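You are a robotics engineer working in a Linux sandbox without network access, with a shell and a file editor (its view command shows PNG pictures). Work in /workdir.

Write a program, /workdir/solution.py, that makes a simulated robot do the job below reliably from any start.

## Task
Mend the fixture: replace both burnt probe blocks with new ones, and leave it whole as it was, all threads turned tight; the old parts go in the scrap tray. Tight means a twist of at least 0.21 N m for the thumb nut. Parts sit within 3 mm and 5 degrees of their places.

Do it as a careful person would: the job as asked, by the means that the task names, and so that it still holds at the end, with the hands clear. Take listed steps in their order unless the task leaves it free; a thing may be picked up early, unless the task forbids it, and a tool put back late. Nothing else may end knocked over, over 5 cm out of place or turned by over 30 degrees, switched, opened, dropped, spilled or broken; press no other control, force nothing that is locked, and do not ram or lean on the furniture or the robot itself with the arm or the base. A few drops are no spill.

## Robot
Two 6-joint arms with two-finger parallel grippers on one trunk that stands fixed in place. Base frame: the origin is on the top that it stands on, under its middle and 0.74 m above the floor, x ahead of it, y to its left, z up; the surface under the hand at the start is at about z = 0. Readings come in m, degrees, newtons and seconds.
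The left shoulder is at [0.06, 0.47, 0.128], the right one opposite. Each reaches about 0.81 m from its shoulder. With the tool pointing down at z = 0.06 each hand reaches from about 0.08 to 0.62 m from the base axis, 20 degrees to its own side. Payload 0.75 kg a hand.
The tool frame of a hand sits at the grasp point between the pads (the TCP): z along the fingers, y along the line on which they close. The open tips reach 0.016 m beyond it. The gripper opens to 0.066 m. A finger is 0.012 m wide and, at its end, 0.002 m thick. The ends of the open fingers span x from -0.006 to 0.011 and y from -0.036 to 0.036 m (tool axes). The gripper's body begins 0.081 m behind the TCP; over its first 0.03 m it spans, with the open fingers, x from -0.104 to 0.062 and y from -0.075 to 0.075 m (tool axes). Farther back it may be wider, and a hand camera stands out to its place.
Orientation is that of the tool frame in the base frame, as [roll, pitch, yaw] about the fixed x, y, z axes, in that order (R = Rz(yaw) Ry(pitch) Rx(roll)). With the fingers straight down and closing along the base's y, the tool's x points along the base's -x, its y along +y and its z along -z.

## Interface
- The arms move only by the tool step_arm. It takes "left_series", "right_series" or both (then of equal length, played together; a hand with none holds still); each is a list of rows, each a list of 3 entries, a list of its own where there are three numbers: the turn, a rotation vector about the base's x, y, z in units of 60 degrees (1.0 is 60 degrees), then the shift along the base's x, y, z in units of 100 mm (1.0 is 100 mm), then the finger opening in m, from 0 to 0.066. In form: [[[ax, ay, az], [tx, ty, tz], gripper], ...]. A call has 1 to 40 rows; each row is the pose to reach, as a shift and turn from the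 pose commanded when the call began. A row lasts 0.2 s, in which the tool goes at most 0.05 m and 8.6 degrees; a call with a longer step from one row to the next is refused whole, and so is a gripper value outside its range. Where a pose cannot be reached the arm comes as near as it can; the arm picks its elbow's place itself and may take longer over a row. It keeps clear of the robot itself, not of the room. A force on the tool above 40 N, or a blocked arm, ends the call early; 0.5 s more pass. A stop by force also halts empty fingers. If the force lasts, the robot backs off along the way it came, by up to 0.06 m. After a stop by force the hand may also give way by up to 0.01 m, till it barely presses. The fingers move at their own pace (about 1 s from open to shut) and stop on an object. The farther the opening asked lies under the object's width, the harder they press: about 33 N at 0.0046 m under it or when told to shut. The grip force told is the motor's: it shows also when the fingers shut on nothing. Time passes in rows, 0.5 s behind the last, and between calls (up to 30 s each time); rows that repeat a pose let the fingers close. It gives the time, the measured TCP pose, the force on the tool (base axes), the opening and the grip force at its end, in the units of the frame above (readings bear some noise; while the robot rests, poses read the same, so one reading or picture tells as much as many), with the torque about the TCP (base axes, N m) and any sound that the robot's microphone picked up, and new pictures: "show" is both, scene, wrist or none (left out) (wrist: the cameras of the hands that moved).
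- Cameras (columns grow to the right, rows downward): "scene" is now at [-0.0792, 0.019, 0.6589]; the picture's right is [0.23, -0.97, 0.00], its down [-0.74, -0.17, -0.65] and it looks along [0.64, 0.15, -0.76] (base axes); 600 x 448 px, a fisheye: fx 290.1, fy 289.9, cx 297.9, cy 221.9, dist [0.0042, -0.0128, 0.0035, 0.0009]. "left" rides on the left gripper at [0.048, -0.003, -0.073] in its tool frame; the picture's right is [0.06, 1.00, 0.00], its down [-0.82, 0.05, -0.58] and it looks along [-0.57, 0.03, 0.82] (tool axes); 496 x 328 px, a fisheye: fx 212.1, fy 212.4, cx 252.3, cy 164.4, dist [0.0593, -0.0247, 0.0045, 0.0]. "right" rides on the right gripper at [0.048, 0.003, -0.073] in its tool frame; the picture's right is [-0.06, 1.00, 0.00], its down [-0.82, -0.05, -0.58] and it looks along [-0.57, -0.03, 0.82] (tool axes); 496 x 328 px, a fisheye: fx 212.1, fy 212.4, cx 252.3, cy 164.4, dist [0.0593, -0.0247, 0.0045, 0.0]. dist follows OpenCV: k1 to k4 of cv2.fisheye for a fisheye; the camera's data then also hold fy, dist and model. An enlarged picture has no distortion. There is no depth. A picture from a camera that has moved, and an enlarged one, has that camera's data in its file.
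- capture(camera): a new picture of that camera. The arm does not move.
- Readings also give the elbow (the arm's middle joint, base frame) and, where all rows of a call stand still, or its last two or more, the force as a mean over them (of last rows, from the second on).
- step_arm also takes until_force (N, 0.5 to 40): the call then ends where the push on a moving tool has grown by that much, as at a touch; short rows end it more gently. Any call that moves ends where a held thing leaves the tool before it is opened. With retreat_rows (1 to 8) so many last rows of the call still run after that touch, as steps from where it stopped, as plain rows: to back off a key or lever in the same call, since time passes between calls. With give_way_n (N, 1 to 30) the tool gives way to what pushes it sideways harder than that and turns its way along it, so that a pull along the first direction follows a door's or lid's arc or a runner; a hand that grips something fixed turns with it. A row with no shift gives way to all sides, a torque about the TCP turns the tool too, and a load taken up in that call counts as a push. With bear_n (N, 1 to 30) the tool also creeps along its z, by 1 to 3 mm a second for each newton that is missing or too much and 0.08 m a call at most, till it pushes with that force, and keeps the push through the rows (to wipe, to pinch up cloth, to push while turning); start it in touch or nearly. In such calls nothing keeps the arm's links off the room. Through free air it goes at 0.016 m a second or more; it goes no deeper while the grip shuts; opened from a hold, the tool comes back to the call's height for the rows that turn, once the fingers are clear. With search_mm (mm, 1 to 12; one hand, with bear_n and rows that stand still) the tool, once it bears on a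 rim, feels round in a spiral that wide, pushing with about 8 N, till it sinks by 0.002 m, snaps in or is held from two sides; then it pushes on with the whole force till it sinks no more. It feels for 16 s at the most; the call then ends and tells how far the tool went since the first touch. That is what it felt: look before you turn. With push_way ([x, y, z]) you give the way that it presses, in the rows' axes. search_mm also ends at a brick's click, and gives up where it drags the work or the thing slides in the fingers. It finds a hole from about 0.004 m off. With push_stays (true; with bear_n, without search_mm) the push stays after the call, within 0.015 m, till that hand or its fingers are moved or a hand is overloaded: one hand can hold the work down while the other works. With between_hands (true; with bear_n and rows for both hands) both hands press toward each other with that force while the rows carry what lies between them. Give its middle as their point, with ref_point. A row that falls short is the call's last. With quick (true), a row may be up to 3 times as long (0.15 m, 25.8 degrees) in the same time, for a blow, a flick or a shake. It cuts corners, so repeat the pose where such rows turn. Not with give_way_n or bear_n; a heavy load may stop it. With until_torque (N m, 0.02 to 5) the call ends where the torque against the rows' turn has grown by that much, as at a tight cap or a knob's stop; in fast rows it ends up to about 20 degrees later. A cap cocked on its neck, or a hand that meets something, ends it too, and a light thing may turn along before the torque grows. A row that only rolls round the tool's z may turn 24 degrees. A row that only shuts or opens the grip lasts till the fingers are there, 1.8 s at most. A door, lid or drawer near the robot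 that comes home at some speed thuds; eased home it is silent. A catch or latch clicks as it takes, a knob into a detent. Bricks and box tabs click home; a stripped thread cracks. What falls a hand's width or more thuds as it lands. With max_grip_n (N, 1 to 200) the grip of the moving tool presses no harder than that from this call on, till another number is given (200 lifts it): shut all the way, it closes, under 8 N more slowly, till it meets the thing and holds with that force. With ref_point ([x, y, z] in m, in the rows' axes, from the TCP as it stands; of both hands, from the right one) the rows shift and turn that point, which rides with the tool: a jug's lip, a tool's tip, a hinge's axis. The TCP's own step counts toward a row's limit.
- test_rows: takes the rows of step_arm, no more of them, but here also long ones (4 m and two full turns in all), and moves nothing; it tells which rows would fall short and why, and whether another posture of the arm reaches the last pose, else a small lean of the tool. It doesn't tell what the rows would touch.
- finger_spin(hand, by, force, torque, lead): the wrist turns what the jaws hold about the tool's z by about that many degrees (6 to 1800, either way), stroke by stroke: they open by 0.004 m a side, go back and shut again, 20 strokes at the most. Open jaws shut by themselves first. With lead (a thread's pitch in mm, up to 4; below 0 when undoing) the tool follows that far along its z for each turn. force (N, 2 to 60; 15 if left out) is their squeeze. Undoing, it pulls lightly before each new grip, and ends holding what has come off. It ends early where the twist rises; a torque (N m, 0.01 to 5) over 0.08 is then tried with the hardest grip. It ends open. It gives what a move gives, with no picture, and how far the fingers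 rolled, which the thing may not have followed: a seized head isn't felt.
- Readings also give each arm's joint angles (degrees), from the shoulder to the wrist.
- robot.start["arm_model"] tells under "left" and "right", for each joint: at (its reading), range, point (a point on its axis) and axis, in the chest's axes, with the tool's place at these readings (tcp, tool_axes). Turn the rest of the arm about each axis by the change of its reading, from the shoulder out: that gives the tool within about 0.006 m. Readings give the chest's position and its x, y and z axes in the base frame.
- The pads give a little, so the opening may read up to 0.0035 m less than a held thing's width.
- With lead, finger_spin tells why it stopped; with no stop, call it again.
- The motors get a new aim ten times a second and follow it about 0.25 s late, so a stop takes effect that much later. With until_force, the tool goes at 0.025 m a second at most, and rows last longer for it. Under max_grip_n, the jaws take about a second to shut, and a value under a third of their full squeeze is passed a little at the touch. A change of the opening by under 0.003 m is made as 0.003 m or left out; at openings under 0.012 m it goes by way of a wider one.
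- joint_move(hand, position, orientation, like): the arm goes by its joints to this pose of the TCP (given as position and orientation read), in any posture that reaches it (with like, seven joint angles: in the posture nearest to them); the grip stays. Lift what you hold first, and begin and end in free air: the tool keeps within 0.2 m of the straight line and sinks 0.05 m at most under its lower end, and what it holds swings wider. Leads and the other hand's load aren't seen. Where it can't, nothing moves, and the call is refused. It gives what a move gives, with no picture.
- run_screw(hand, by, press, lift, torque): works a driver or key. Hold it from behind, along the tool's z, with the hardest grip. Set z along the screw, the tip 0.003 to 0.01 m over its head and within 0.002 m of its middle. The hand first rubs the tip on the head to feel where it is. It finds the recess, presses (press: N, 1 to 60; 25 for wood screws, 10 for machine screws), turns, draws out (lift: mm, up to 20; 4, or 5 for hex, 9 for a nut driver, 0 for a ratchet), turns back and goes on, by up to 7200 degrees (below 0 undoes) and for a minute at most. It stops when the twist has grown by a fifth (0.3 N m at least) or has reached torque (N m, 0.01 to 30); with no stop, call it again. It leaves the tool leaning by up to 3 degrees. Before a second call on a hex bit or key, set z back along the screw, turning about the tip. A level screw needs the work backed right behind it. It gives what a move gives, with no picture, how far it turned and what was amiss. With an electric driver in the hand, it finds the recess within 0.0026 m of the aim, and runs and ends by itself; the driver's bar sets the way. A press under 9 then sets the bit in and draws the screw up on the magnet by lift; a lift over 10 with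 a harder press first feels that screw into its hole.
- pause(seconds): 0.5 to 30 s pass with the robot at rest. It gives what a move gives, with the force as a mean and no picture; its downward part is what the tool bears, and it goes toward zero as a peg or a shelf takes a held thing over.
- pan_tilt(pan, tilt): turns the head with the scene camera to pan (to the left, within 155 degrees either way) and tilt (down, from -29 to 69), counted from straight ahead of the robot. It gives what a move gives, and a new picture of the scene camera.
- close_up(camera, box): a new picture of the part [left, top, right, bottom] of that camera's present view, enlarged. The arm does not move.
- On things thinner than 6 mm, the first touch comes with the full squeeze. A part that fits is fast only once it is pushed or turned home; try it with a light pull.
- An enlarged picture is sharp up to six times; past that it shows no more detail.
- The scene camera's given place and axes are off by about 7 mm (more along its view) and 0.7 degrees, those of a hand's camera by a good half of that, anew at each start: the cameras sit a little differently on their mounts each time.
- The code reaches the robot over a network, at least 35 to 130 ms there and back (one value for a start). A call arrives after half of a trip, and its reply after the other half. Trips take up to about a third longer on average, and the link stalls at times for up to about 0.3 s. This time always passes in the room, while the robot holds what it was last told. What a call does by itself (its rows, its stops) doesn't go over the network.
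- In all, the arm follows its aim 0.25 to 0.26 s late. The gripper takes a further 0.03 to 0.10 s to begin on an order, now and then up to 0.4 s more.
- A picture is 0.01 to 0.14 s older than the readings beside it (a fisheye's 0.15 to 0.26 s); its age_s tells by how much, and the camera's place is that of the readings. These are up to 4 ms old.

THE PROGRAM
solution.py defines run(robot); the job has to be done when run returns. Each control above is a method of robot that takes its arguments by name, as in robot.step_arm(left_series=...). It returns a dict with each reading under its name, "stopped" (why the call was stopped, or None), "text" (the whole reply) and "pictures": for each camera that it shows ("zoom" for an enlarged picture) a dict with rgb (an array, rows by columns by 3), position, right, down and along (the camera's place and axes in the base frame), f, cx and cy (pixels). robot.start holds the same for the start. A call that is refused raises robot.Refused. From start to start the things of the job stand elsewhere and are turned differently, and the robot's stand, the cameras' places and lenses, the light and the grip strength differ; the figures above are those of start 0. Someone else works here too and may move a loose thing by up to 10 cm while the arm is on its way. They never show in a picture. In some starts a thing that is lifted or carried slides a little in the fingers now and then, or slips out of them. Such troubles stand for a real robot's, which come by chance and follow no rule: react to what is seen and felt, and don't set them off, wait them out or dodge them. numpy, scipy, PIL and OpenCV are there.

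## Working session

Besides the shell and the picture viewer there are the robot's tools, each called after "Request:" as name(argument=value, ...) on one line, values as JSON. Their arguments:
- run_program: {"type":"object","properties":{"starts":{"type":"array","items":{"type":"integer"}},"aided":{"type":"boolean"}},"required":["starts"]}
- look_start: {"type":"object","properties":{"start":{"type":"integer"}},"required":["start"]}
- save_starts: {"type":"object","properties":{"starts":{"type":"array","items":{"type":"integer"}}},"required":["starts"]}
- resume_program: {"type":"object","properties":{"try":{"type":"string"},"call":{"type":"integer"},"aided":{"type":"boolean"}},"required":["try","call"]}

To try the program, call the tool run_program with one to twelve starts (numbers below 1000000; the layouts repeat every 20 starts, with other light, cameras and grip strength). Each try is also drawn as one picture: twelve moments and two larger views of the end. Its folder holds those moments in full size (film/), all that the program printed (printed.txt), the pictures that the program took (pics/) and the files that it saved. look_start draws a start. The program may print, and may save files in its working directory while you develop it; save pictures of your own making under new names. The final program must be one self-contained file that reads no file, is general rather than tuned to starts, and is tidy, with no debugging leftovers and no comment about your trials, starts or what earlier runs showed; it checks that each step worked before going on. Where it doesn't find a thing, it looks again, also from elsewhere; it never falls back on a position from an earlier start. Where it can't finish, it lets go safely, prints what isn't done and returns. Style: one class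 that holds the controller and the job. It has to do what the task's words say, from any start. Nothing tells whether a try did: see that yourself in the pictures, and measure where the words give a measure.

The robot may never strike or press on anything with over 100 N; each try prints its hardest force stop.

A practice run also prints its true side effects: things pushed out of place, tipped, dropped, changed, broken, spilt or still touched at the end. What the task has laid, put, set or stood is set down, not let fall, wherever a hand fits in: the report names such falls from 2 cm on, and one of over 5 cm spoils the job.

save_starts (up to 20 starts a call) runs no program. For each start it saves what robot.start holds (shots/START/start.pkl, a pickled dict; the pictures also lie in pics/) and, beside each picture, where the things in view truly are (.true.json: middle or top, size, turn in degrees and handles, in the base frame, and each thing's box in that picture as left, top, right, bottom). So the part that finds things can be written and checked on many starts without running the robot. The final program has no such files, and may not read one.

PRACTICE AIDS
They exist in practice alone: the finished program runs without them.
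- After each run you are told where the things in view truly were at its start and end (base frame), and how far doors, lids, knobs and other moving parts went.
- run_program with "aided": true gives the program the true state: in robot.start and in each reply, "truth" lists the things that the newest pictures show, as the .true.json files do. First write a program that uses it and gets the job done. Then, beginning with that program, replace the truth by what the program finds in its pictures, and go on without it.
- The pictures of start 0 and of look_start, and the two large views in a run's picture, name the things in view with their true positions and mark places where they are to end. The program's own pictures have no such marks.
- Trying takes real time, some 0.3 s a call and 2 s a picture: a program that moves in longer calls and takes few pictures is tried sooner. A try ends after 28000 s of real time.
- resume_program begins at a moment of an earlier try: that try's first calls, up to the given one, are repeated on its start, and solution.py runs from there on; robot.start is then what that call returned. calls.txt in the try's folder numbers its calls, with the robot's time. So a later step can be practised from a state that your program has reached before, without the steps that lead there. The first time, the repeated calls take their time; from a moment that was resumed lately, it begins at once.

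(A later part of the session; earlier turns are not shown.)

```bash
cd /workdir; cat dev/a_geom.py
```

```text
"""Mend the probe fixture: take it apart, swap the burnt probe blocks, and build it up again.

The arms are soft and their readings are off by some degrees, so every fine move is measured with
the hand's camera: edge models of the fingers, the fixture and the parts are fitted to its pictures.
Poses are 4 x 4 matrices, lengths are in metres.
"""
from collections import namedtuple
from functools import lru_cache
from itertools import islice, product

import cv2
import numpy as np
from numpy.linalg import inv, norm
from scipy.ndimage import gaussian_filter1d, uniform_filter1d
from scipy.optimize import least_squares
from scipy.spatial.transform import Rotation


# ---------------------------------------------------------------------------------------- geometry

def pose(position=(0, 0, 0), axes=None):
    T = np.eye(4)
    T[:3, 3] = position
    if axes is not None:
        T[:3, :3] = axes
    return T


def shift(x=0.0, y=0.0, z=0.0):
    return pose((x, y, z))


def spin(degrees):
    """A turn about z."""
    return twist([0, 0, 0, 0, 0, np.radians(degrees)])


def swing(degrees):
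    """A turn about y."""
    return twist([0, 0, 0, 0, np.radians(degrees), 0])


def twist(v):
    return pose(v[:3], cv2.Rodrigues(np.array(v[3:], float))[0])


def untwist(T):
    return np.r_[T[:3, 3], Rotation.from_matrix(T[:3, :3]).as_rotvec()]


def gap(A, B):
    """The shift and the turn, in base axes, that take pose B to pose A."""
    return np.r_[A[:3, 3] - B[:3, 3], Rotation.from_matrix(A[:3, :3] @ B[:3, :3].T).as_rotvec()]


def distance(A, B):
    """How far apart two poses are, seen from above."""
    return norm(A[:2, 3] - B[:2, 3])


def moved(T, v):
    return pose(T[:3, 3] + v[:3], twist(v)[:3, :3] @ T[:3, :3])


def at_height(T, z):
    return pose((T[0, 3], T[1, 3], z), T[:3, :3])


def level(T):
    """The upright pose with the same place and heading."""
    return pose(T[:3, 3]) @ spin(heading(T))


def apply(T, points):
    return np.asarray(points) @ T[:3, :3].T + T[:3, 3]


def heading(T):
    """The turn about the vertical, of a part that stands or a tool that points down."""
    return np.degrees(np.arctan2(-T[0, 1], T[1, 1]))


def lean(T):
    """Degrees by which a part is off upright."""
    return np.degrees(np.arccos(np.clip(T[2, 2], -1, 1)))


def pitch(T):
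    """Degrees by which a tool is swung about its closing line, from pointing down."""
    return np.degrees(np.arctan2(T[2, 0], -T[2, 2]))


def wrap(degrees, period=360):
    return (degrees + period / 2) % period - period / 2


def grid(*axes):
    return np.stack(np.meshgrid(*axes, indexing="ij"), -1).reshape(-1, len(axes))


def span(limit, step):
    n = int(round(limit / step))
    return np.arange(-n, n + 1) * step


def twists(vectors):
    T = np.tile(np.eye(4), (len(vectors), 1, 1))
    T[:, :3, 3] = vectors[:, :3]
    T[:, :3, :3] = Rotation.from_rotvec(vectors[:, 3:]).as_matrix()
    return T


def spread(mm, degrees):
    """Six standard deviations of a pose, from one or three in millimetres and in degrees."""
    return np.r_[np.ones(3) * mm / 1000, np.radians(np.ones(3) * degrees)]


# ------------------------------------------------------------------------------------------ shapes

def rect(size_x, size_y, x=0.0, y=0.0):
    return np.array([[-1, -1], [1, -1], [1, 1], [-1, 1]]) * [size_x / 2, size_y / 2] + [x, y]


def ring(diameter, x=0.0, y=0.0, sides=16):
    a = (np.arange(sides) + 0.5) * 2 * np.pi / sides
    return np.c_[np.cos(a), np.sin(a)] * diameter / 2 + [x, y]


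def prism(outline, z0, z1, hue, holes=(), foot=True, upper=None):
    """A convex solid. One without a hue only hides things; without foot its lower edges aren't used."""
    n = len(outline)
    i = np.arange(n)
    j = (i + 1) % n
    low = np.c_[outline, np.full(n, z0)]
    high = np.c_[outline if upper is None else upper, np.full(n, z1)]
    normals = np.cross(low[j] - low, high - low)
    normals /= norm(normals, axis=1)[:, None]
    planes = np.r_[np.c_[normals, -(normals * low).sum(1)], [[0, 0, 1, -z1], [0, 0, -1, z0]]]
    edges = [np.c_[high, high[j], i, np.full(n, n)], np.c_[low, high, i, (i - 1) % n]]
    if foot:
        edges.append(np.c_[low, low[j], i, np.full(n, n + 1)])
    return dict(hue=hue, planes=planes, edges=np.concatenate(edges), height=z1 - z0, thin=False, shiny=False,
                middle=(low + high).mean(0) / 2, holes=[np.c_[h, np.full(len(h), z1)] for h in holes])


def placed(solids, T):
    """The solids, moved by T."""
    back = inv(T)
    return [dict(s, planes=s["planes"] @ back, middle=apply(T, s["middle"]), holes=[apply(T, h) for h in s["holes"]],
                 edges=np.c_[apply(T, s["edges"][:, :3]), apply(T, s["edges"][:, 3:6]), s["edges"][:, 6:]])
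            for s in solids]


def unseen(solids):
    return [dict(s, hue=None) for s in solids]


def corners(solids):
    return np.unique(np.concatenate([s["edges"][:, :6].reshape(-1, 3) for s in solids]), axis=0)


def resting(solids, T, point):
    """The pose, turned like T, in which solids stand on a point with their middle over it."""
    x, y, _ = apply(T, solids[0]["middle"])
    return pose(point - np.array([x, y, apply(T, corners(solids))[:, 2].min()])) @ T


def clearance(points, solids):
    """The least gap between some points and some solids; below zero where they cut."""
    return min((points @ s["planes"][:, :3].T + s["planes"][:, 3]).max(1).min() for s in solids)


def walls(size_x, size_y, height):
    """The rim of a tray."""
    return [prism(outline, 0, height, None) for side in (-1, 1) for outline in (
        rect(0.006, size_y, x=side * (size_x / 2 - 0.003)), rect(size_x, 0.006, y=side * (size_y / 2 - 0.003)))]


def finger_tips(opening, length=0.024, margin=0.0):
    """The tapering ends of both fingers, in the tool frame."""
    solids = []
    for side in (-1, 1):
        cuts = []
        for back in (length, 0.0):
            x0, x1 = -0.0013 - 0.357 * back - margin, 0.0087 + 0.196 * back + margin
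            y0, y1 = -0.00015 + 0.099 * back - margin, 0.00146 + 0.45 * back + margin
            cuts.append(rect(x1 - x0, y1 - y0, (x0 + x1) / 2, side * (opening + y0 + y1) / 2))
        solids.append(prism(cuts[0], TIP - length, TIP + margin, "dark", foot=False, upper=cuts[1]))
    return solids


def gripper(opening):
    """What the gripper hides from its own camera."""
    knuckles = [prism(rect(0.03, 0.07, 0.017, side * (opening / 2 + 0.041)), -0.055, -0.032, None)
                for side in (-1, 1)]
    return unseen(finger_tips(opening, 0.065, 0.0004)) + knuckles


@lru_cache
def hull_points(opening):
    """Points all over the fingers, the near face of the gripper's body and the wrist, in the tool frame."""
    cuts = [corners(finger_tips(opening, length)) for length in np.arange(0.003, 0.075, 0.004)]
    body = grid(np.linspace(-0.104, 0.062, 12), np.linspace(-0.075, 0.075, 11), [-0.081])
    wrist = np.c_[ring(0.09, sides=8), np.full(8, -HAND)]
    return np.unique(np.concatenate(cuts + [body, wrist]), axis=0)


def finger_room(G, opening, solids):
    """The least gap between some solids and a gripper that comes to the pose G along its z."""
    points = hull_points(opening)
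    return clearance(apply(G, np.r_[points, points - [0, 0, 0.035]]), solids)


HAND = 0.2                        # from the wrist to the TCP
TIP = 0.016                       # the finger tips lie this far beyond the TCP
TIPS = shift(0.0037, 0, TIP)      # their middle, in the tool frame
DOWN = np.diag([-1.0, 1, -1, 1])  # a tool that points down
STUDS = (-0.07, 0.07)             # along the fixture
POCKETS = (-0.034, 0.0, 0.034)
PITCH = 0.00125

BASE = ([prism(rect(0.11, 0.2), 0.0, 0.0295, "pale"), prism(rect(0.043, 0.099), 0.03, 0.038, "dark")]
        + [prism(ring(0.018, 0, y, 8), 0.03, 0.049, None) for y in STUDS]
        + [prism(ring(0.008, 0, y, 6), 0.049, 0.079, None) for y in STUDS])
WINDOWS = [ring(0.023, 0, y) for y in POCKETS]
STUD_HOLES = [ring(0.009, 0, y, 8) for y in STUDS]
FLIP = shift(z=0.021) @ swing(180)  # turns a nut over, about the middle of its head


def nut_shape():
    hole = [ring(0.0088, sides=8)]
    head = prism(ring(0.0305, sides=12), 0.005, 0.016, "brass", hole)
    collar = prism(ring(0.018, sides=12), 0.016, 0.021, "brass", hole, foot=False)
    return [dict(head, shiny=True)] + placed([dict(collar, shiny=True, thin=True)], FLIP)


def block_shape(body_hue, pin_hue):
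    pins = [prism(ring(0.0026, x, y, 6), 0.018, 0.038, pin_hue, foot=False, upper=ring(0.0018, x, y, 6))
            for x in (-0.008, 0, 0.008) for y in (-0.004, 0.004)]
    return [prism(rect(0.036, 0.024), 0, 0.018, body_hue)] + [dict(pin, thin=True) for pin in pins]


# Each part has its origin under its middle and is gripped across its x. Heights in the fixture: entry,
# where it first meets it; stop, where it comes to rest when put on; seat, where it belongs.
# hold is the height above its underside at which the finger tips take it.
KINDS = {
    "nut": dict(solids=nut_shape(), hue="gold", size=(0.03, 0.03, 0.016), period=30,
                entry=0.08, stop=0.0745, seat=0.067, hold=0.007, opening=0.044),
    "nest plate": dict(solids=[prism(rect(0.054, 0.176), 0, 0.010, "blue", WINDOWS + STUD_HOLES)],
                       hue="blue", size=(0.054, 0.176, 0.010), period=180,
                       entry=0.08, stop=0.057, seat=0.057, hold=0.0015, opening=0.066),
    "guide plate": dict(solids=[prism(rect(0.05, 0.176), 0, 0.008, "yellow", WINDOWS + STUD_HOLES)],
                        hue="yellow", size=(0.05, 0.176, 0.008), period=180,
                        entry=0.08, stop=0.049, seat=0.049, hold=0.0015, opening=0.066),
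    "block": dict(solids=block_shape("pale", "gold"), hue="pale", size=(0.036, 0.024, 0.018), period=180,
                  entry=0.049, stop=0.03, seat=0.03, hold=0.0095, opening=0.05),
    "burnt block": dict(solids=block_shape("brown", "black"), hue="brown", size=(0.036, 0.024, 0.018), period=180,
                        entry=0.049, stop=0.03, seat=0.03, hold=0.0115, opening=0.05),
}
SCRAP_TRAY = dict(solids=[prism(rect(0.112, 0.142), 0, 0.025, "red", foot=False, upper=rect(0.12, 0.15))],
                  kind="scrap tray", hue="red", size=(0.12, 0.15, 0.025))
BLOCK_TRAY = dict(hue="blue", size=(0.1, 0.15, 0.016))
TRAY_FLOOR = 0.004


# ---------------------------------------------------------------------------------------- pictures

def camera_pose(picture):
    u, _, v = np.linalg.svd(np.array([picture["right"], picture["down"], picture["along"]]).T)
    return pose(picture["position"], u @ v)


def project(picture, points):
    """Pixels of points that are given in the camera's frame."""
    x, y, z = np.moveaxis(np.asarray(points, float), -1, 0)
    if "dist" in picture:
        r = np.hypot(x, y) + 1e-12
        angle = np.arctan2(r, z)
        scale = angle * np.polyval(np.r_[picture["dist"][::-1], 1], angle ** 2) / r
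    else:
        scale = 1 / np.maximum(z, 1e-4)
    return np.stack([picture["cx"] + picture["f"] * scale * x,
                     picture["cy"] + picture.get("fy", picture["f"]) * scale * y], -1)


def ramp(x, zero, one):
    return np.clip((x - zero) / (one - zero), 0, 1)


def hue_map(rgb, hue):
    """How well each pixel suits a hue, from 0 to 1."""
    rgb = np.asarray(rgb, np.float32)
    r, g, b = np.moveaxis(np.log(rgb + 8), -1, 0)
    if hue == "blue":
        return ramp(b - g, 0.12, 0.3) * ramp(b - r, 0.3, 0.5)
    if hue == "gold":
        return ramp(g - b, 0.25, 0.45) * ramp(r - g, -0.25, -0.08)
    if hue == "yellow":  # gold, or washed out by glare; pure white is more often something else
        return np.maximum(hue_map(rgb, "gold"), ramp(rgb[..., 0], 235, 250) * (0.3 + 0.7 * ramp(g - b, 0.05, 0.15)))
    if hue == "brass":  # gold, or white with glare
        return np.maximum(hue_map(rgb, "gold"), ramp(rgb[..., 0], 225, 245))
    if hue == "olive":  # brass, also where it mirrors the mat
        return np.maximum(hue_map(rgb, "brass"), ramp(g - b, 0.7, 1.0))
    if hue == "green":
        return ramp(g - r, 0.15, 0.3) * ramp(b - g, 0.08, -0.05)
    if hue == "red":
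        return ramp(r - g, 0.55, 0.8) * ramp(g - b, 0.6, 0.4)
    if hue == "brown":
        return ramp(r - g, 0.08, 0.18) * ramp(r - g, 0.65, 0.5) * ramp(g - b, 0.02, 0.12) * ramp(g - b, 0.75, 0.55)
    if hue == "black":
        return ramp(rgb.mean(-1), 45, 25)
    if hue == "pale":
        return ramp(abs(r - g), 0.3, 0.18) * ramp(abs(b - g), 0.4, 0.27) * ramp(rgb.mean(-1), 45, 70)
    return ramp(rgb.mean(-1), 115, 90) * ramp(g - r, 0.33, 0.2) * ramp(b - r, 0.5, 0.35)


def pixels(image, uv):
    uv = uv.astype(np.float32)
    return cv2.remap(image, uv[..., 0], uv[..., 1], cv2.INTER_LINEAR)


def hidden(points, eye, solids):
    """Which points have a solid between them and the eye."""
    out = np.zeros(len(points), bool)
    for solid in solids:
        planes = solid["planes"]
        a = points @ planes[:, :3].T + planes[:, 3]
        b = planes[:, :3] @ eye + planes[:, 3]
        t = a / np.where(abs(a - b) < 1e-12, 1e-12, a - b)
        enter = np.where((a > 0) & (b <= 0), t, 0).max(1)
        leave = np.where((a <= 0) & (b > 0), t, 1).min(1)
        out |= ~((a > 0) & (b > 0)).any(1) & (enter < leave)
    return out


def in_front(view, solids):
    """Solids that cover the same part of a view, but lie before all else."""
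    eye = pose(view["camera"][:3, 3])
    return placed(solids, eye @ np.diag([0.1, 0.1, 0.1, 1]) @ inv(eye))


def edge_points(solid, eye, up, step):
    """Rows of point, tangent, inward direction and a flag that marks the outline; and the hue inside."""
    edges, normals, hue = solid["edges"], solid["planes"][:, :3], solid["hue"]
    wall, other = edges[:, 6:].astype(int).T
    toward = eye - solid["middle"]
    facing = solid["planes"] @ np.r_[eye, 1] / norm(toward)
    shows, at_end = facing > 0, other >= len(facing) - 2
    outline = shows[wall] != shows[other]
    used = outline | (at_end & shows[other] & (facing[wall] * solid["height"] > 0.002))
    if solid["shiny"]:  # faces that mirror the mat are dim; they are used only where one fills the view
        mirrored = (2 * (normals @ toward) * (normals @ up) - toward @ up) / norm(toward)
        if ((mirrored < 0.15) & (facing > 0.6))[-2:].any():
            hue, used = "olive", at_end & shows[other]
        else:
            shows &= mirrored > -0.3
            used = np.where(at_end, shows[wall] != shows[other], outline)
    lines = [np.c_[edges[:, :6], -normals[np.where(shows[other], wall, other)], outline][used]]
    if shows[-2]:
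        lines += [np.c_[h, np.roll(h, -1, 0), (h - h.mean(0)) / norm(h[0] - h.mean(0)), np.zeros(len(h))]
                  for h in solid["holes"]]
    lines = np.concatenate(lines)
    way = lines[:, 3:6] - lines[:, :3]
    length, ray = norm(way, axis=1), eye - lines[:, :3]
    n = np.maximum(1, np.round(norm(np.cross(way, ray), axis=1) / norm(ray, axis=1) / step)).astype(int)
    k = np.repeat(np.arange(len(lines)), n)
    points = lines[k, :3] + way[k] * ((np.arange(len(k)) - (np.cumsum(n) - n)[k] + 0.5) / n[k])[:, None]
    return np.c_[points, way[k] / length[k, None], lines[k, 6:]], hue


def visible_edges(view, solids, T, step):
    """The edges of solids at pose T that a view shows: points, pixels, outward normals, hues and two flags."""
    M = inv(view["camera"]) @ T
    eye = inv(M)[:3, 3]
    rows, hues = [], []
    for solid in solids:
        if solid["hue"]:
            e, hue = edge_points(solid, eye, T[2, :3], step)
            toward = eye - e[:, :3]
            near = e[:, :3] + 0.0008 * toward / norm(toward, axis=1)[:, None] + 0.0003 * e[:, 6:9]
            covered = hidden(near, eye, [s for s in solids if s is not solid])
            e = e[~covered & ~hidden(apply(T, near), view["camera"][:3, 3], view["screens"])]
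            rows.append(np.c_[e, np.full(len(e), solid["thin"])])
            hues += [hue] * len(e)
    e, hues = np.concatenate(rows), np.array(hues)
    local = apply(M, e[:, :3])
    uv = project(view, local)
    along = project(view, apply(M, e[:, :3] + 1e-4 * e[:, 3:6])) - uv
    inward = project(view, apply(M, e[:, :3] + 1e-4 * e[:, 6:9])) - uv
    normal = along[:, ::-1] * [-1, 1] / (norm(along, axis=1)[:, None] + 1e-12)
    normal *= np.where((inward * normal).sum(1) > 0, -1, 1)[:, None]
    shown = (local[:, 2] > 0.01) & (uv > 4).all(1) & (uv < np.array(view["rgb"].shape[1::-1]) - 5).all(1)
    return e[shown, :3], uv[shown], normal[shown], hues[shown], e[shown, 9] > 0, e[shown, 10] > 0


def seek_edges(view, uv, normal, outline, hues, reach):
    """Search along the normals for edges with the right hue inside; gives offsets and scores."""
    s = span(reach + 5, 0.5)
    line = uv[:, None] + s[None, :, None] * normal[:, None]
    along = (normal[:, ::-1] * [-1, 1])[:, None]
    image = view["rgb"].astype(np.float32)
    profile = sum(pixels(image, line + k * along) for k in (-1, 0, 1)) / 3
    slope = 2 * norm(gaussian_filter1d(profile, 1.2, axis=1, order=1), axis=2)
    suits = np.zeros(slope.shape)
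    for hue in set(hues):
        suits[hues == hue] = hue_map(profile[hues == hue], hue)
    suits = uniform_filter1d(suits, 5, axis=1)
    inside = np.roll(suits, 5, 1)
    fall = np.maximum(inside - np.roll(suits, -5, 1), 0)
    gate = np.where(outline[:, None], np.maximum(fall, 0.15 * inside), (inside + fall) / 2)
    peak = (slope >= np.roll(slope, 1, 1)) & (slope > np.roll(slope, -1, 1)) & (slope > 4) & (abs(s) <= reach)
    score = peak * gate * slope / (slope + 12)
    i = np.arange(len(uv))
    j = np.clip((score * np.exp(-0.5 * (s / reach) ** 2)).argmax(1), 1, len(s) - 2)
    before, at, after = slope[i, j - 1], slope[i, j], slope[i, j + 1]
    return s[j] + 0.25 * np.clip((before - after) / np.minimum(before - 2 * at + after, -1e-6), -2, 2), score[i, j]


def outline_scores(view, solids, T, candidates, blur=3.0):
    """For candidate poses near T: how well the outline parts the solids' hue from its surroundings."""
    points, _, normal, hues, outline, _ = visible_edges(view, solids, T, 0.004)
    score = np.zeros(len(candidates))
    M = inv(view["camera"]) @ candidates
    for hue in set(hues[outline]):
        k = outline & (hues == hue)
        uv = project(view, points[k] @ M[:, :3, :3].transpose(0, 2, 1) + M[:, None, :3, 3])
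        suits = cv2.GaussianBlur(hue_map(view["rgb"], hue).astype(np.float32), (0, 0), blur)
        score += (pixels(suits, uv - 1.5 * blur * normal[k]) - pixels(suits, uv + 1.5 * blur * normal[k])).sum(1)
    return score / max(outline.sum(), 10)


# share: of the edge points, those that agree (thin pins may fail to show); merit: the same of all points,
# lower where they are few, and glaring pins count in part; information: how well the pose is known, in its own axes.
Fit = namedtuple("Fit", "pose share merit information")


def best(fits):
    return max(fits, key=lambda f: f.merit)


def fit(sights, prior, sigma, start=None, reach=12, step=0.003):
    """Fit one pose to the edges in sights, a list of (view, solids)."""
    T = prior if start is None else start
    stiffness = np.diag(sigma ** -2.0)
    for r in [reach * 0.55 ** k for k in range(8) if reach * 0.55 ** k > 2.6] + [2.5, 2.5]:
        found, scores, thick, glare = [], [], [], []
        for view, solids in sights:
            points, uv, normal, hues, outline, thin = visible_edges(view, solids, T, step)
            if len(points):
                offset, score = seek_edges(view, uv, normal, outline, hues, r)
                found.append((view, inv(view["camera"]), points, normal, (uv * normal).sum(1) + offset))
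                scores.append(score)
                thick.append(~thin)
                glare.append(thin * (hues == "gold") * hue_map(pixels(view["rgb"], uv[None])[0], "pale"))
        if sum(map(len, scores)) < 12:
            return Fit(T, 0.0, 0.0, np.zeros((6, 6)))
        scores, thick = np.concatenate(scores), np.concatenate(thick)

        def misses(at):
            return np.concatenate([(project(v, apply(back @ at, p)) * n).sum(1) - o for v, back, p, n, o in found])

        for scale in (r / 1.5, r / 2.5, r / 4):
            e = misses(T)
            J = np.stack([(misses(T @ twist(d)) - e) / 1e-5 for d in np.eye(6) * 1e-5], 1)
            weight = scores / (1 + (e / scale) ** 2) ** 2 / (2 * max(scale, 0.6)) ** 2
            information = J.T @ (J * weight[:, None])
            pull = J.T @ (weight * e) + stiffness @ untwist(inv(prior) @ T)
            T = T @ twist(-np.linalg.solve(information + stiffness, pull))
    agree = (abs(misses(T)) < 1.3) & (scores > 0.08)
    share = max(agree.mean(), agree[thick].sum() / max(thick.sum(), 30))
    return Fit(T, share, np.maximum(agree, 0.7 * np.concatenate(glare)).sum() / (len(agree) + 40), information)


def wrong_way_up(view, T):
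    """Whether a nut at T shows the other end: one is plain, on the other the collar's edge stands out."""
    eye = apply(inv(T), view["camera"][:3, 3])
    if abs(eye[2]) < 0.6 * norm(eye):
        return False
    spokes = ring(2, sides=48)[:, None] * np.arange(0.0065, 0.013, 0.0004)[:, None]
    spokes = apply(T if eye[2] > 0 else T @ FLIP, np.dstack([spokes, np.full(spokes.shape[:2], 0.016)]))
    light = pixels(view["rgb"], project(view, apply(inv(view["camera"]), spokes))).mean(2)
    light = uniform_filter1d(np.log(light + 20), 3, axis=0, mode="wrap")
    kinks = abs(light[:, :-6] + light[:, 6:] - 2 * light[:, 3:-3]).max(1)
    kinks[hidden(spokes[:, -1], view["camera"][:3, 3], view["screens"])] = 0
    return (np.percentile(kinks, 75) > 0.17) == (eye[2] > 0)


def ribs_show(view, T):
    """Whether a nest plate at T shows ribs between its windows, as only its upper face does."""
    strips = np.array([grid(x + span(0.003, 0.0005), y + span(0.008, 0.0004), [0.009]) for x, y in rect(0.032, 0.034)])
    light = pixels(view["rgb"], project(view, apply(inv(view["camera"]) @ T, strips)))
    light = np.log(light.reshape(4, 13, -1, 3).mean((1, 3)) + 20)
    return np.median(abs(light[:, :-8] + light[:, 8:] - 2 * light[:, 4:-4]).max(1)) > 0.14


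def silhouettes(view, hue):
    """Outlines of the patches of a hue in a picture. Pale ones are also split into warm and cold."""
    masks = [hue_map(view["rgb"], hue) > 0.5]
    if hue == "pale":
        red, _, blue = np.moveaxis(np.log(cv2.GaussianBlur(view["rgb"], (0, 0), 1) + 8.0), -1, 0)
        masks += [masks[0] & (red - blue + 0.2 * (red - 5) > cut) for cut in (-0.06, 0.0, 0.06, 0.12, 0.18)]
    found = []
    for mask in masks:
        mask = cv2.morphologyEx(mask.astype(np.uint8), cv2.MORPH_OPEN, np.ones((5, 5), np.uint8))
        for contour in cv2.findContours(mask, cv2.RETR_LIST, cv2.CHAIN_APPROX_SIMPLE)[0]:
            reach = (contour[:, 0] @ ring(2).T).max(0)
            if cv2.contourArea(contour, True) < -150 and all(abs(reach - other).max() > 3 for other in found):
                found.append(reach)
    return found


def fill_silhouette(view, solid, reach, turns):
    """Place a solid, turned in given ways, so that it fills an outline; gives poses and misfits, the best first.

    The outline is given by how far it reaches in sixteen directions of an undistorted picture.
    """
    ways, camera = ring(2), view["camera"]
    points = (corners([solid]) - solid["middle"]) @ turns.transpose(0, 2, 1)
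    uv, depth = np.tile(reach @ ways / 8, (len(turns), 1)), np.full(len(turns), 0.2)
    for _ in range(4):
        ray = np.c_[(uv - [view["cx"], view["cy"]]) / view["f"], np.ones(len(uv))]
        to_mat = (camera[2, 3] + points[..., 2].min(1)) / np.maximum(-ray @ camera[2, :3], 0.1)
        depth = np.minimum(np.maximum(depth, 0.1), to_mat)
        middles = ray * depth[:, None]
        own = (project(view, points @ camera[:3, :3] + middles[:, None]) @ ways.T).max(1)
        uv, depth = uv + (reach - own) @ ways / 8, depth * own.mean(1) / reach.mean()
    poses = np.tile(np.eye(4), (len(turns), 1, 1))
    poses[:, :3, :3], poses[:, :3, 3] = turns, apply(camera, middles) - turns @ solid["middle"]
    misfit = np.sqrt(abs(reach - own) + 0.5).mean(1) + 10 * (poses[:, 2, 3] > 0.12)
    return poses[misfit.argsort()], np.sort(misfit)


def match_silhouettes(view, part, wanted):
    """For each patch of a part's colour in a wanted place: the best upright pose, and the best of any."""
    body, random = part["solids"][0], np.random.default_rng(0)
    turns = Rotation.from_quat(random.normal(size=(4000, 4))).as_matrix()
    faces = [(0, 0)] if "plate" in part["kind"] else [(0, 0), (90, 0), (-90, 0), (0, 90), (0, -90)]
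    turns = turns[turns[:, 2, 2] > (-0.5 if "block" in part["kind"] else -0.1)]
    rough = [(*fill_silhouette(view, body, reach, turns[:400]), reach) for reach in silhouettes(view, part["hue"])]
    rough = sorted((entry for entry in rough if wanted(entry[0][0])), key=lambda entry: entry[1][0])
    for _, _, reach in rough[:8]:
        guesses = []
        for face in faces:
            lying = Rotation.from_euler("xyz", [(*face, yaw) for yaw in range(0, 180, 12)], degrees=True)
            guesses += list(fill_silhouette(view, body, reach, lying.as_matrix())[0][:4])
        for T in fill_silhouette(view, body, reach, turns)[0][:20]:
            nearby = Rotation.from_rotvec(random.normal(0, 0.07, (80, 3))).as_matrix() @ T[:3, :3]
            guesses.append(fill_silhouette(view, body, reach, nearby)[0][0])
        sights = [(view, part["solids"])]
        yield (best(fit(sights, T, spread(10, [1, 1, 10]), reach=10, step=0.002) for T in guesses[:4]).pose,
               best(fit(sights, T, spread(10, 10), reach=10, step=0.002) for T in guesses).pose)


def plan_view(view, z):
    """The picture, laid onto the level z and sampled on MAP."""
    local = apply(inv(view["camera"]), np.dstack([MAP, np.full(MAP.shape[:2], z)]))
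    return pixels(view["rgb"], np.where(local[..., 2:] > 0.01, project(view, local), -9))


CELL = 0.002
MAP = np.stack(np.meshgrid(np.arange(-0.2, 0.7, CELL), np.arange(-0.6, 0.6, CELL), indexing="ij"), -1)


def patches(view, hue, z, least, most, where=True):
    """Poses (x across, y along) of the patches of a hue on level z whose two sides lie between bounds."""
    mask = np.uint8(where & (hue_map(plan_view(view, z), hue) > 0.5))
    out = []
    for contour in cv2.findContours(mask, cv2.RETR_EXTERNAL, cv2.CHAIN_APPROX_SIMPLE)[0]:
        (column, row), (wide, high), angle = cv2.minAreaRect(contour)
        sides = (np.sort([wide, high]) + 1) * CELL
        if all(sides > least) and all(sides < most):
            x, y = MAP[0, 0] + np.array([row, column]) * CELL
            out.append(shift(x, y) @ spin(wrap((0 if wide > high else 90) - angle, 180)))
    return out


def on_map(image, points):
    """The values that an image on MAP has at some points."""
    cells = np.round((np.asarray(points)[..., :2] - MAP[0, 0]) / CELL).astype(int)
    return image[tuple(np.moveaxis(np.clip(cells, 0, np.array(image.shape) - 1), -1, 0))]


def mark(mask, T, outline):
    """Fill an outline, given in the frame T, into a mask on MAP."""
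    cells = (apply(T, np.c_[outline, np.zeros(len(outline))])[:, :2] - MAP[0, 0]) / CELL
    return cv2.fillPoly(mask, [np.round(cells[:, ::-1]).astype(np.int32)], 1)
```

```bash
cd /workdir; ls runs/062_start132/views | tr '\n' ' '; echo; grep -v settle runs/062_start132/log.txt | awk '/DROP.*371/{f=1} f' | head -50 | cut -c1-180; ls runs/062_start124/views | tr '\n' ' '
```

```text
121_nut.pkl 147_nest .pkl 194_guide.pkl 244_burnt.pkl 263_burnt.pkl 270_burnt.pkl 299_burnt.pkl 326_burnt.pkl 340_scrap.pkl 354_burnt.pkl 354_scrap.pkl 370_scrap.pkl 378_burnt.pkl 383_burnt.pkl 386_burnt.pkl 390_burnt.pkl 397_burnt.pkl 400_burnt.pkl 402_burnt.pkl 404_burnt.pkl 408_burnt.pkl 414_burnt.pkl 417_burnt.pkl 419_burnt.pkl 423_burnt.pkl 429_burnt.pkl 434_burnt.pkl 439_burnt.pkl 443_burnt.pkl 449_burnt.pkl 453_burnt.pkl 458_burnt.pkl 461_burnt.pkl 463_burnt.pkl 465_burnt.pkl 468_burnt.pkl 474_burnt.pkl 479_burnt.pkl 482_burnt.pkl 484_burnt.pkl 488_burnt.pkl 493_burnt.pkl 496_burnt.pkl 498_burnt.pkl 500_burnt.pkl 503_burnt.pkl 508_burnt.pkl 513_burnt.pkl 515_burnt.pkl 519_burnt.pkl 525_burnt.pkl 531_burnt.pkl 535_burnt.pkl 538_burnt.pkl 544_burnt.pkl 547_burnt.pkl 549_burnt.pkl 553_burnt.pkl 559_burnt.pkl 562_burnt.pkl 564_burnt.pkl 566_burnt.pkl 569_burnt.pkl 575_burnt.pkl 580_burnt.pkl 582_burnt.pkl 586_burnt.pkl 592_burnt.pkl 595_burnt.pkl 598_burnt.pkl 604_burnt.pkl 608_burnt.pkl 610_burnt.pkl 614_burnt.pkl 620_burnt.pkl 625_burnt.pkl 629_burnt.pkl 631_burnt.pkl 634_burnt.pkl 640_burnt.pkl 642_burnt.pkl 646_burnt.pkl 651_burnt.pkl 655_burnt.pkl 657_burnt.pkl 661_burnt.pkl 667_burnt.pkl 672_burnt.pkl 675_burnt.pkl 677_burnt.pkl 680_burnt.pkl 685_burnt.pkl 688_burnt.pkl 690_burnt.pkl 693_burnt.pkl 698_burnt.pkl 701_burnt.pkl 703_burnt.pkl 705_burnt.pkl 708_burnt.pkl 72_nut.pkl 
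DROP drop burnt block [371] at [ 71. 258. 114.]
   [372] step_arm: heard: thud
Trouble: injected.
== [376] t=846.6 free_hands [] -> 
   [378] fit#93 sight_loose share 0.26 d [ 0.2   0.17 -0.33 -0.02  0.03 -2.74] [343. 253.  61.] lean 0 merit 0.19
   [378] fit#94 sight_loose share 0.25 d [ 0.45  0.48 -0.26 -0.03 -0.   -2.72] [343. 252.  62.] lean 2 merit 0.20
   [378] search_view burnt block False [359.48 210.34   0.  ] lean 0 heading 11
   [383] fit#95 sight_loose share 0.32 d [ 0.63  0.4  -0.07  0.05  0.04  1.82] [348. 259.  72.] lean 0 merit 0.17
   [383] fit#96 sight_loose share 0.46 d [-0.82  1.29 -0.24 -0.02  0.07 -2.56] [343. 259.  71.] lean 6 merit 0.26
   [383] search_view burnt block False [359.48 210.34   0.  ] lean 0 heading 11
   [386] fit#97 sight_fixture share 0.99 d [ 0.88 -1.94  1.19 -0.12 -0.05 -0.55]
   [386] fit#98 sight_fixture share 1.00 d [ 0.01 -0.05  0.04 -0.02  0.05 -0.03]
   [386] fit#99 sight_seated share 0.03 d [ 0.01 -0.01 -0.    0.03  0.01  0.01]
   [386] sight_seated burnt block False raised 0.0
   [386] search_view burnt block False [359.48 210.34   0.  ] lean 0 heading 11
   [390] fit#100 sight_loose share 0.34 d [-0.78  0.81 -1.07 -0.05  0.1  -0.56] [343. 255.  64.] lean 0 merit 0.18
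   [390] fit#101 sight_loose share 0.35 d [-0.15  1.   -0.12  0.02 -0.03 -2.18] [345. 254.  62.] lean 5 merit 0.21
   [390] search_view burnt block False [359.48 210.34   0.  ] lean 0 heading 11
   [397] fit#102 sight_loose share 0.38 d [0.06 0.08 0.17 0.06 0.13 2.96] [351. 261.  73.] lean 0 merit 0.23
   [397] fit#103 sight_loose share 0.46 d [-1.01  0.58  0.14 -0.02  0.14  0.55] [349. 260.  76.] lean 4 merit 0.25
   [397] search_view burnt block False [359.48 210.34   0.  ] lean 0 heading 11
   [400] search_view burnt block False [359.48 210.34   0.  ] lean 0 heading 11
   [402] search_view burnt block False [359.48 210.34   0.  ] lean 0 heading 11
   [404] fit#104 sight_fixture share 0.98 d [-0.47  1.72 -0.24 -0.24  0.03  0.26]
   [404] fit#105 sight_fixture share 0.99 d [ 0.01  0.   -0.01 -0.01  0.07  0.01]
   [404] fit#106 sight_seated share 0.02 d [ 0.04 -0.02 -0.    0.07  0.02  0.04]
   [404] sight_seated burnt block False raised 0.0
   [404] search_view burnt block False [359.48 210.34   0.  ] lean 0 heading 11
   [408] fit#107 sight_loose share 0.43 d [-0.74  1.67 -0.48 -0.   -0.04 -4.56] [344. 252.  65.] lean 0 merit 0.22
   [408] fit#108 sight_loose share 0.30 d [ 1.    0.1  -0.37  0.05  0.09  1.47] [348. 253.  68.] lean 5 merit 0.23
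   [408] search_view burnt block False [359.48 210.34   0.  ] lean 0 heading 11
   [414] search_view burnt block False [359.48 210.34   0.  ] lean 0 heading 11
   [417] search_view burnt block False [359.48 210.34   0.  ] lean 0 heading 11
   [419] fit#109 sight_fixture share 0.99 d [-0.71 -0.8   0.2   0.04 -0.04 -0.25]
   [419] fit#110 sight_fixture share 0.99 d [-0.02 -0.    0.06 -0.03  0.07 -0.02]
   [419] fit#111 sight_seated share 0.01 d [-0.03  0.01  0.   -0.04 -0.01 -0.02]
   [419] sight_seated burnt block False raised 0.0
   [419] search_view burnt block False [359.48 210.34   0.  ] lean 0 heading 11
   [423] fit#112 sight_loose share 0.33 d [-0.24  0.39  0.1   0.03  0.06 -0.31] [344. 255.  69.] lean 0 merit 0.18
   [423] fit#113 sight_loose share 0.35 d [-0.05  0.24 -0.5  -0.08  0.02  0.82] [346. 256.  72.] lean 4 merit 0.21
   [423] search_view burnt block False [359.48 210.34   0.  ] lean 0 heading 11
Trouble: the burnt block isn't in sight.
== [427] t=929.4 free_hands [] -> 
   [429] search_view burnt block False [359.48 210.34   0.  ] lean 0 heading 11
   [434] fit#114 sight_loose share 0.32 d [0.04 0.2  0.32 0.08 0.   1.41] [346. 260.  64.] lean 0 merit 0.19
   [434] fit#115 sight_loose share 0.38 d [-0.7   0.98 -0.15 -0.01  0.07 -1.32] [346. 259.  63.] lean 7 merit 0.22
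   [434] search_view burnt block False [359.48 210.34   0.  ] lean 0 heading 11
   [439] fit#116 sight_fixture share 1.00 d [ 1.12 -1.4   0.08  0.08 -0.14 -0.08]
   [439] fit#117 sight_fixture share 1.00 d [ 0.02 -0.01  0.    0.    0.04 -0.  ]
   [439] fit#118 sight_seated share 0.02 d [ 0.   -0.   -0.01  0.02  0.   -0.01]
121_nut.pkl 168_nut.pkl 193_nest .pkl 215_guide.pkl 222_guide.pkl 243_guide.pkl 264_scrap.pkl 277_burnt.pkl 282_burnt.pkl 282_scrap.pkl 297_scrap.pkl 310_burnt.pkl 310_scrap.pkl 316_block.pkl 336_block.pkl 341_block.pkl 395_block.pkl 416_block.pkl 421_block.pkl 426_block.pkl 429_block.pkl 431_block.pkl 437_block.pkl 442_block.pkl 447_block.pkl 449_block.pkl 455_block.pkl 459_block.pkl 462_block.pkl 468_block.pkl 475_block.pkl 480_block.pkl 483_block.pkl 488_block.pkl 490_block.pkl 495_block.pkl 501_block.pkl 506_block.pkl 509_block.pkl 512_block.pkl 514_block.pkl 519_block.pkl 524_block.pkl 530_block.pkl 534_block.pkl 537_block.pkl 542_block.pkl 544_block.pkl 549_block.pkl 553_block.pkl 557_block.pkl 559_block.pkl 565_block.pkl 570_block.pkl 573_block.pkl 575_block.pkl 581_block.pkl 587_block.pkl 592_block.pkl 595_block.pkl 597_block.pkl 603_block.pkl 608_block.pkl 622_block.pkl 627_block.pkl 632_block.pkl 635_block.pkl 637_block.pkl 642_block.pkl 645_block.pkl 649_block.pkl 651_block.pkl 656_block.pkl 661_block.pkl 666_block.pkl 668_block.pkl 674_block.pkl 680_block.pkl 685_block.pkl 688_block.pkl 690_block.pkl 695_block.pkl 698_block.pkl 703_block.pkl 705_block.pkl 710_block.pkl 714_block.pkl 719_block.pkl 71_nut.pkl 721_block.pkl 77_nut.pkl 92_nut.pkl 97_nut.pkl 
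```

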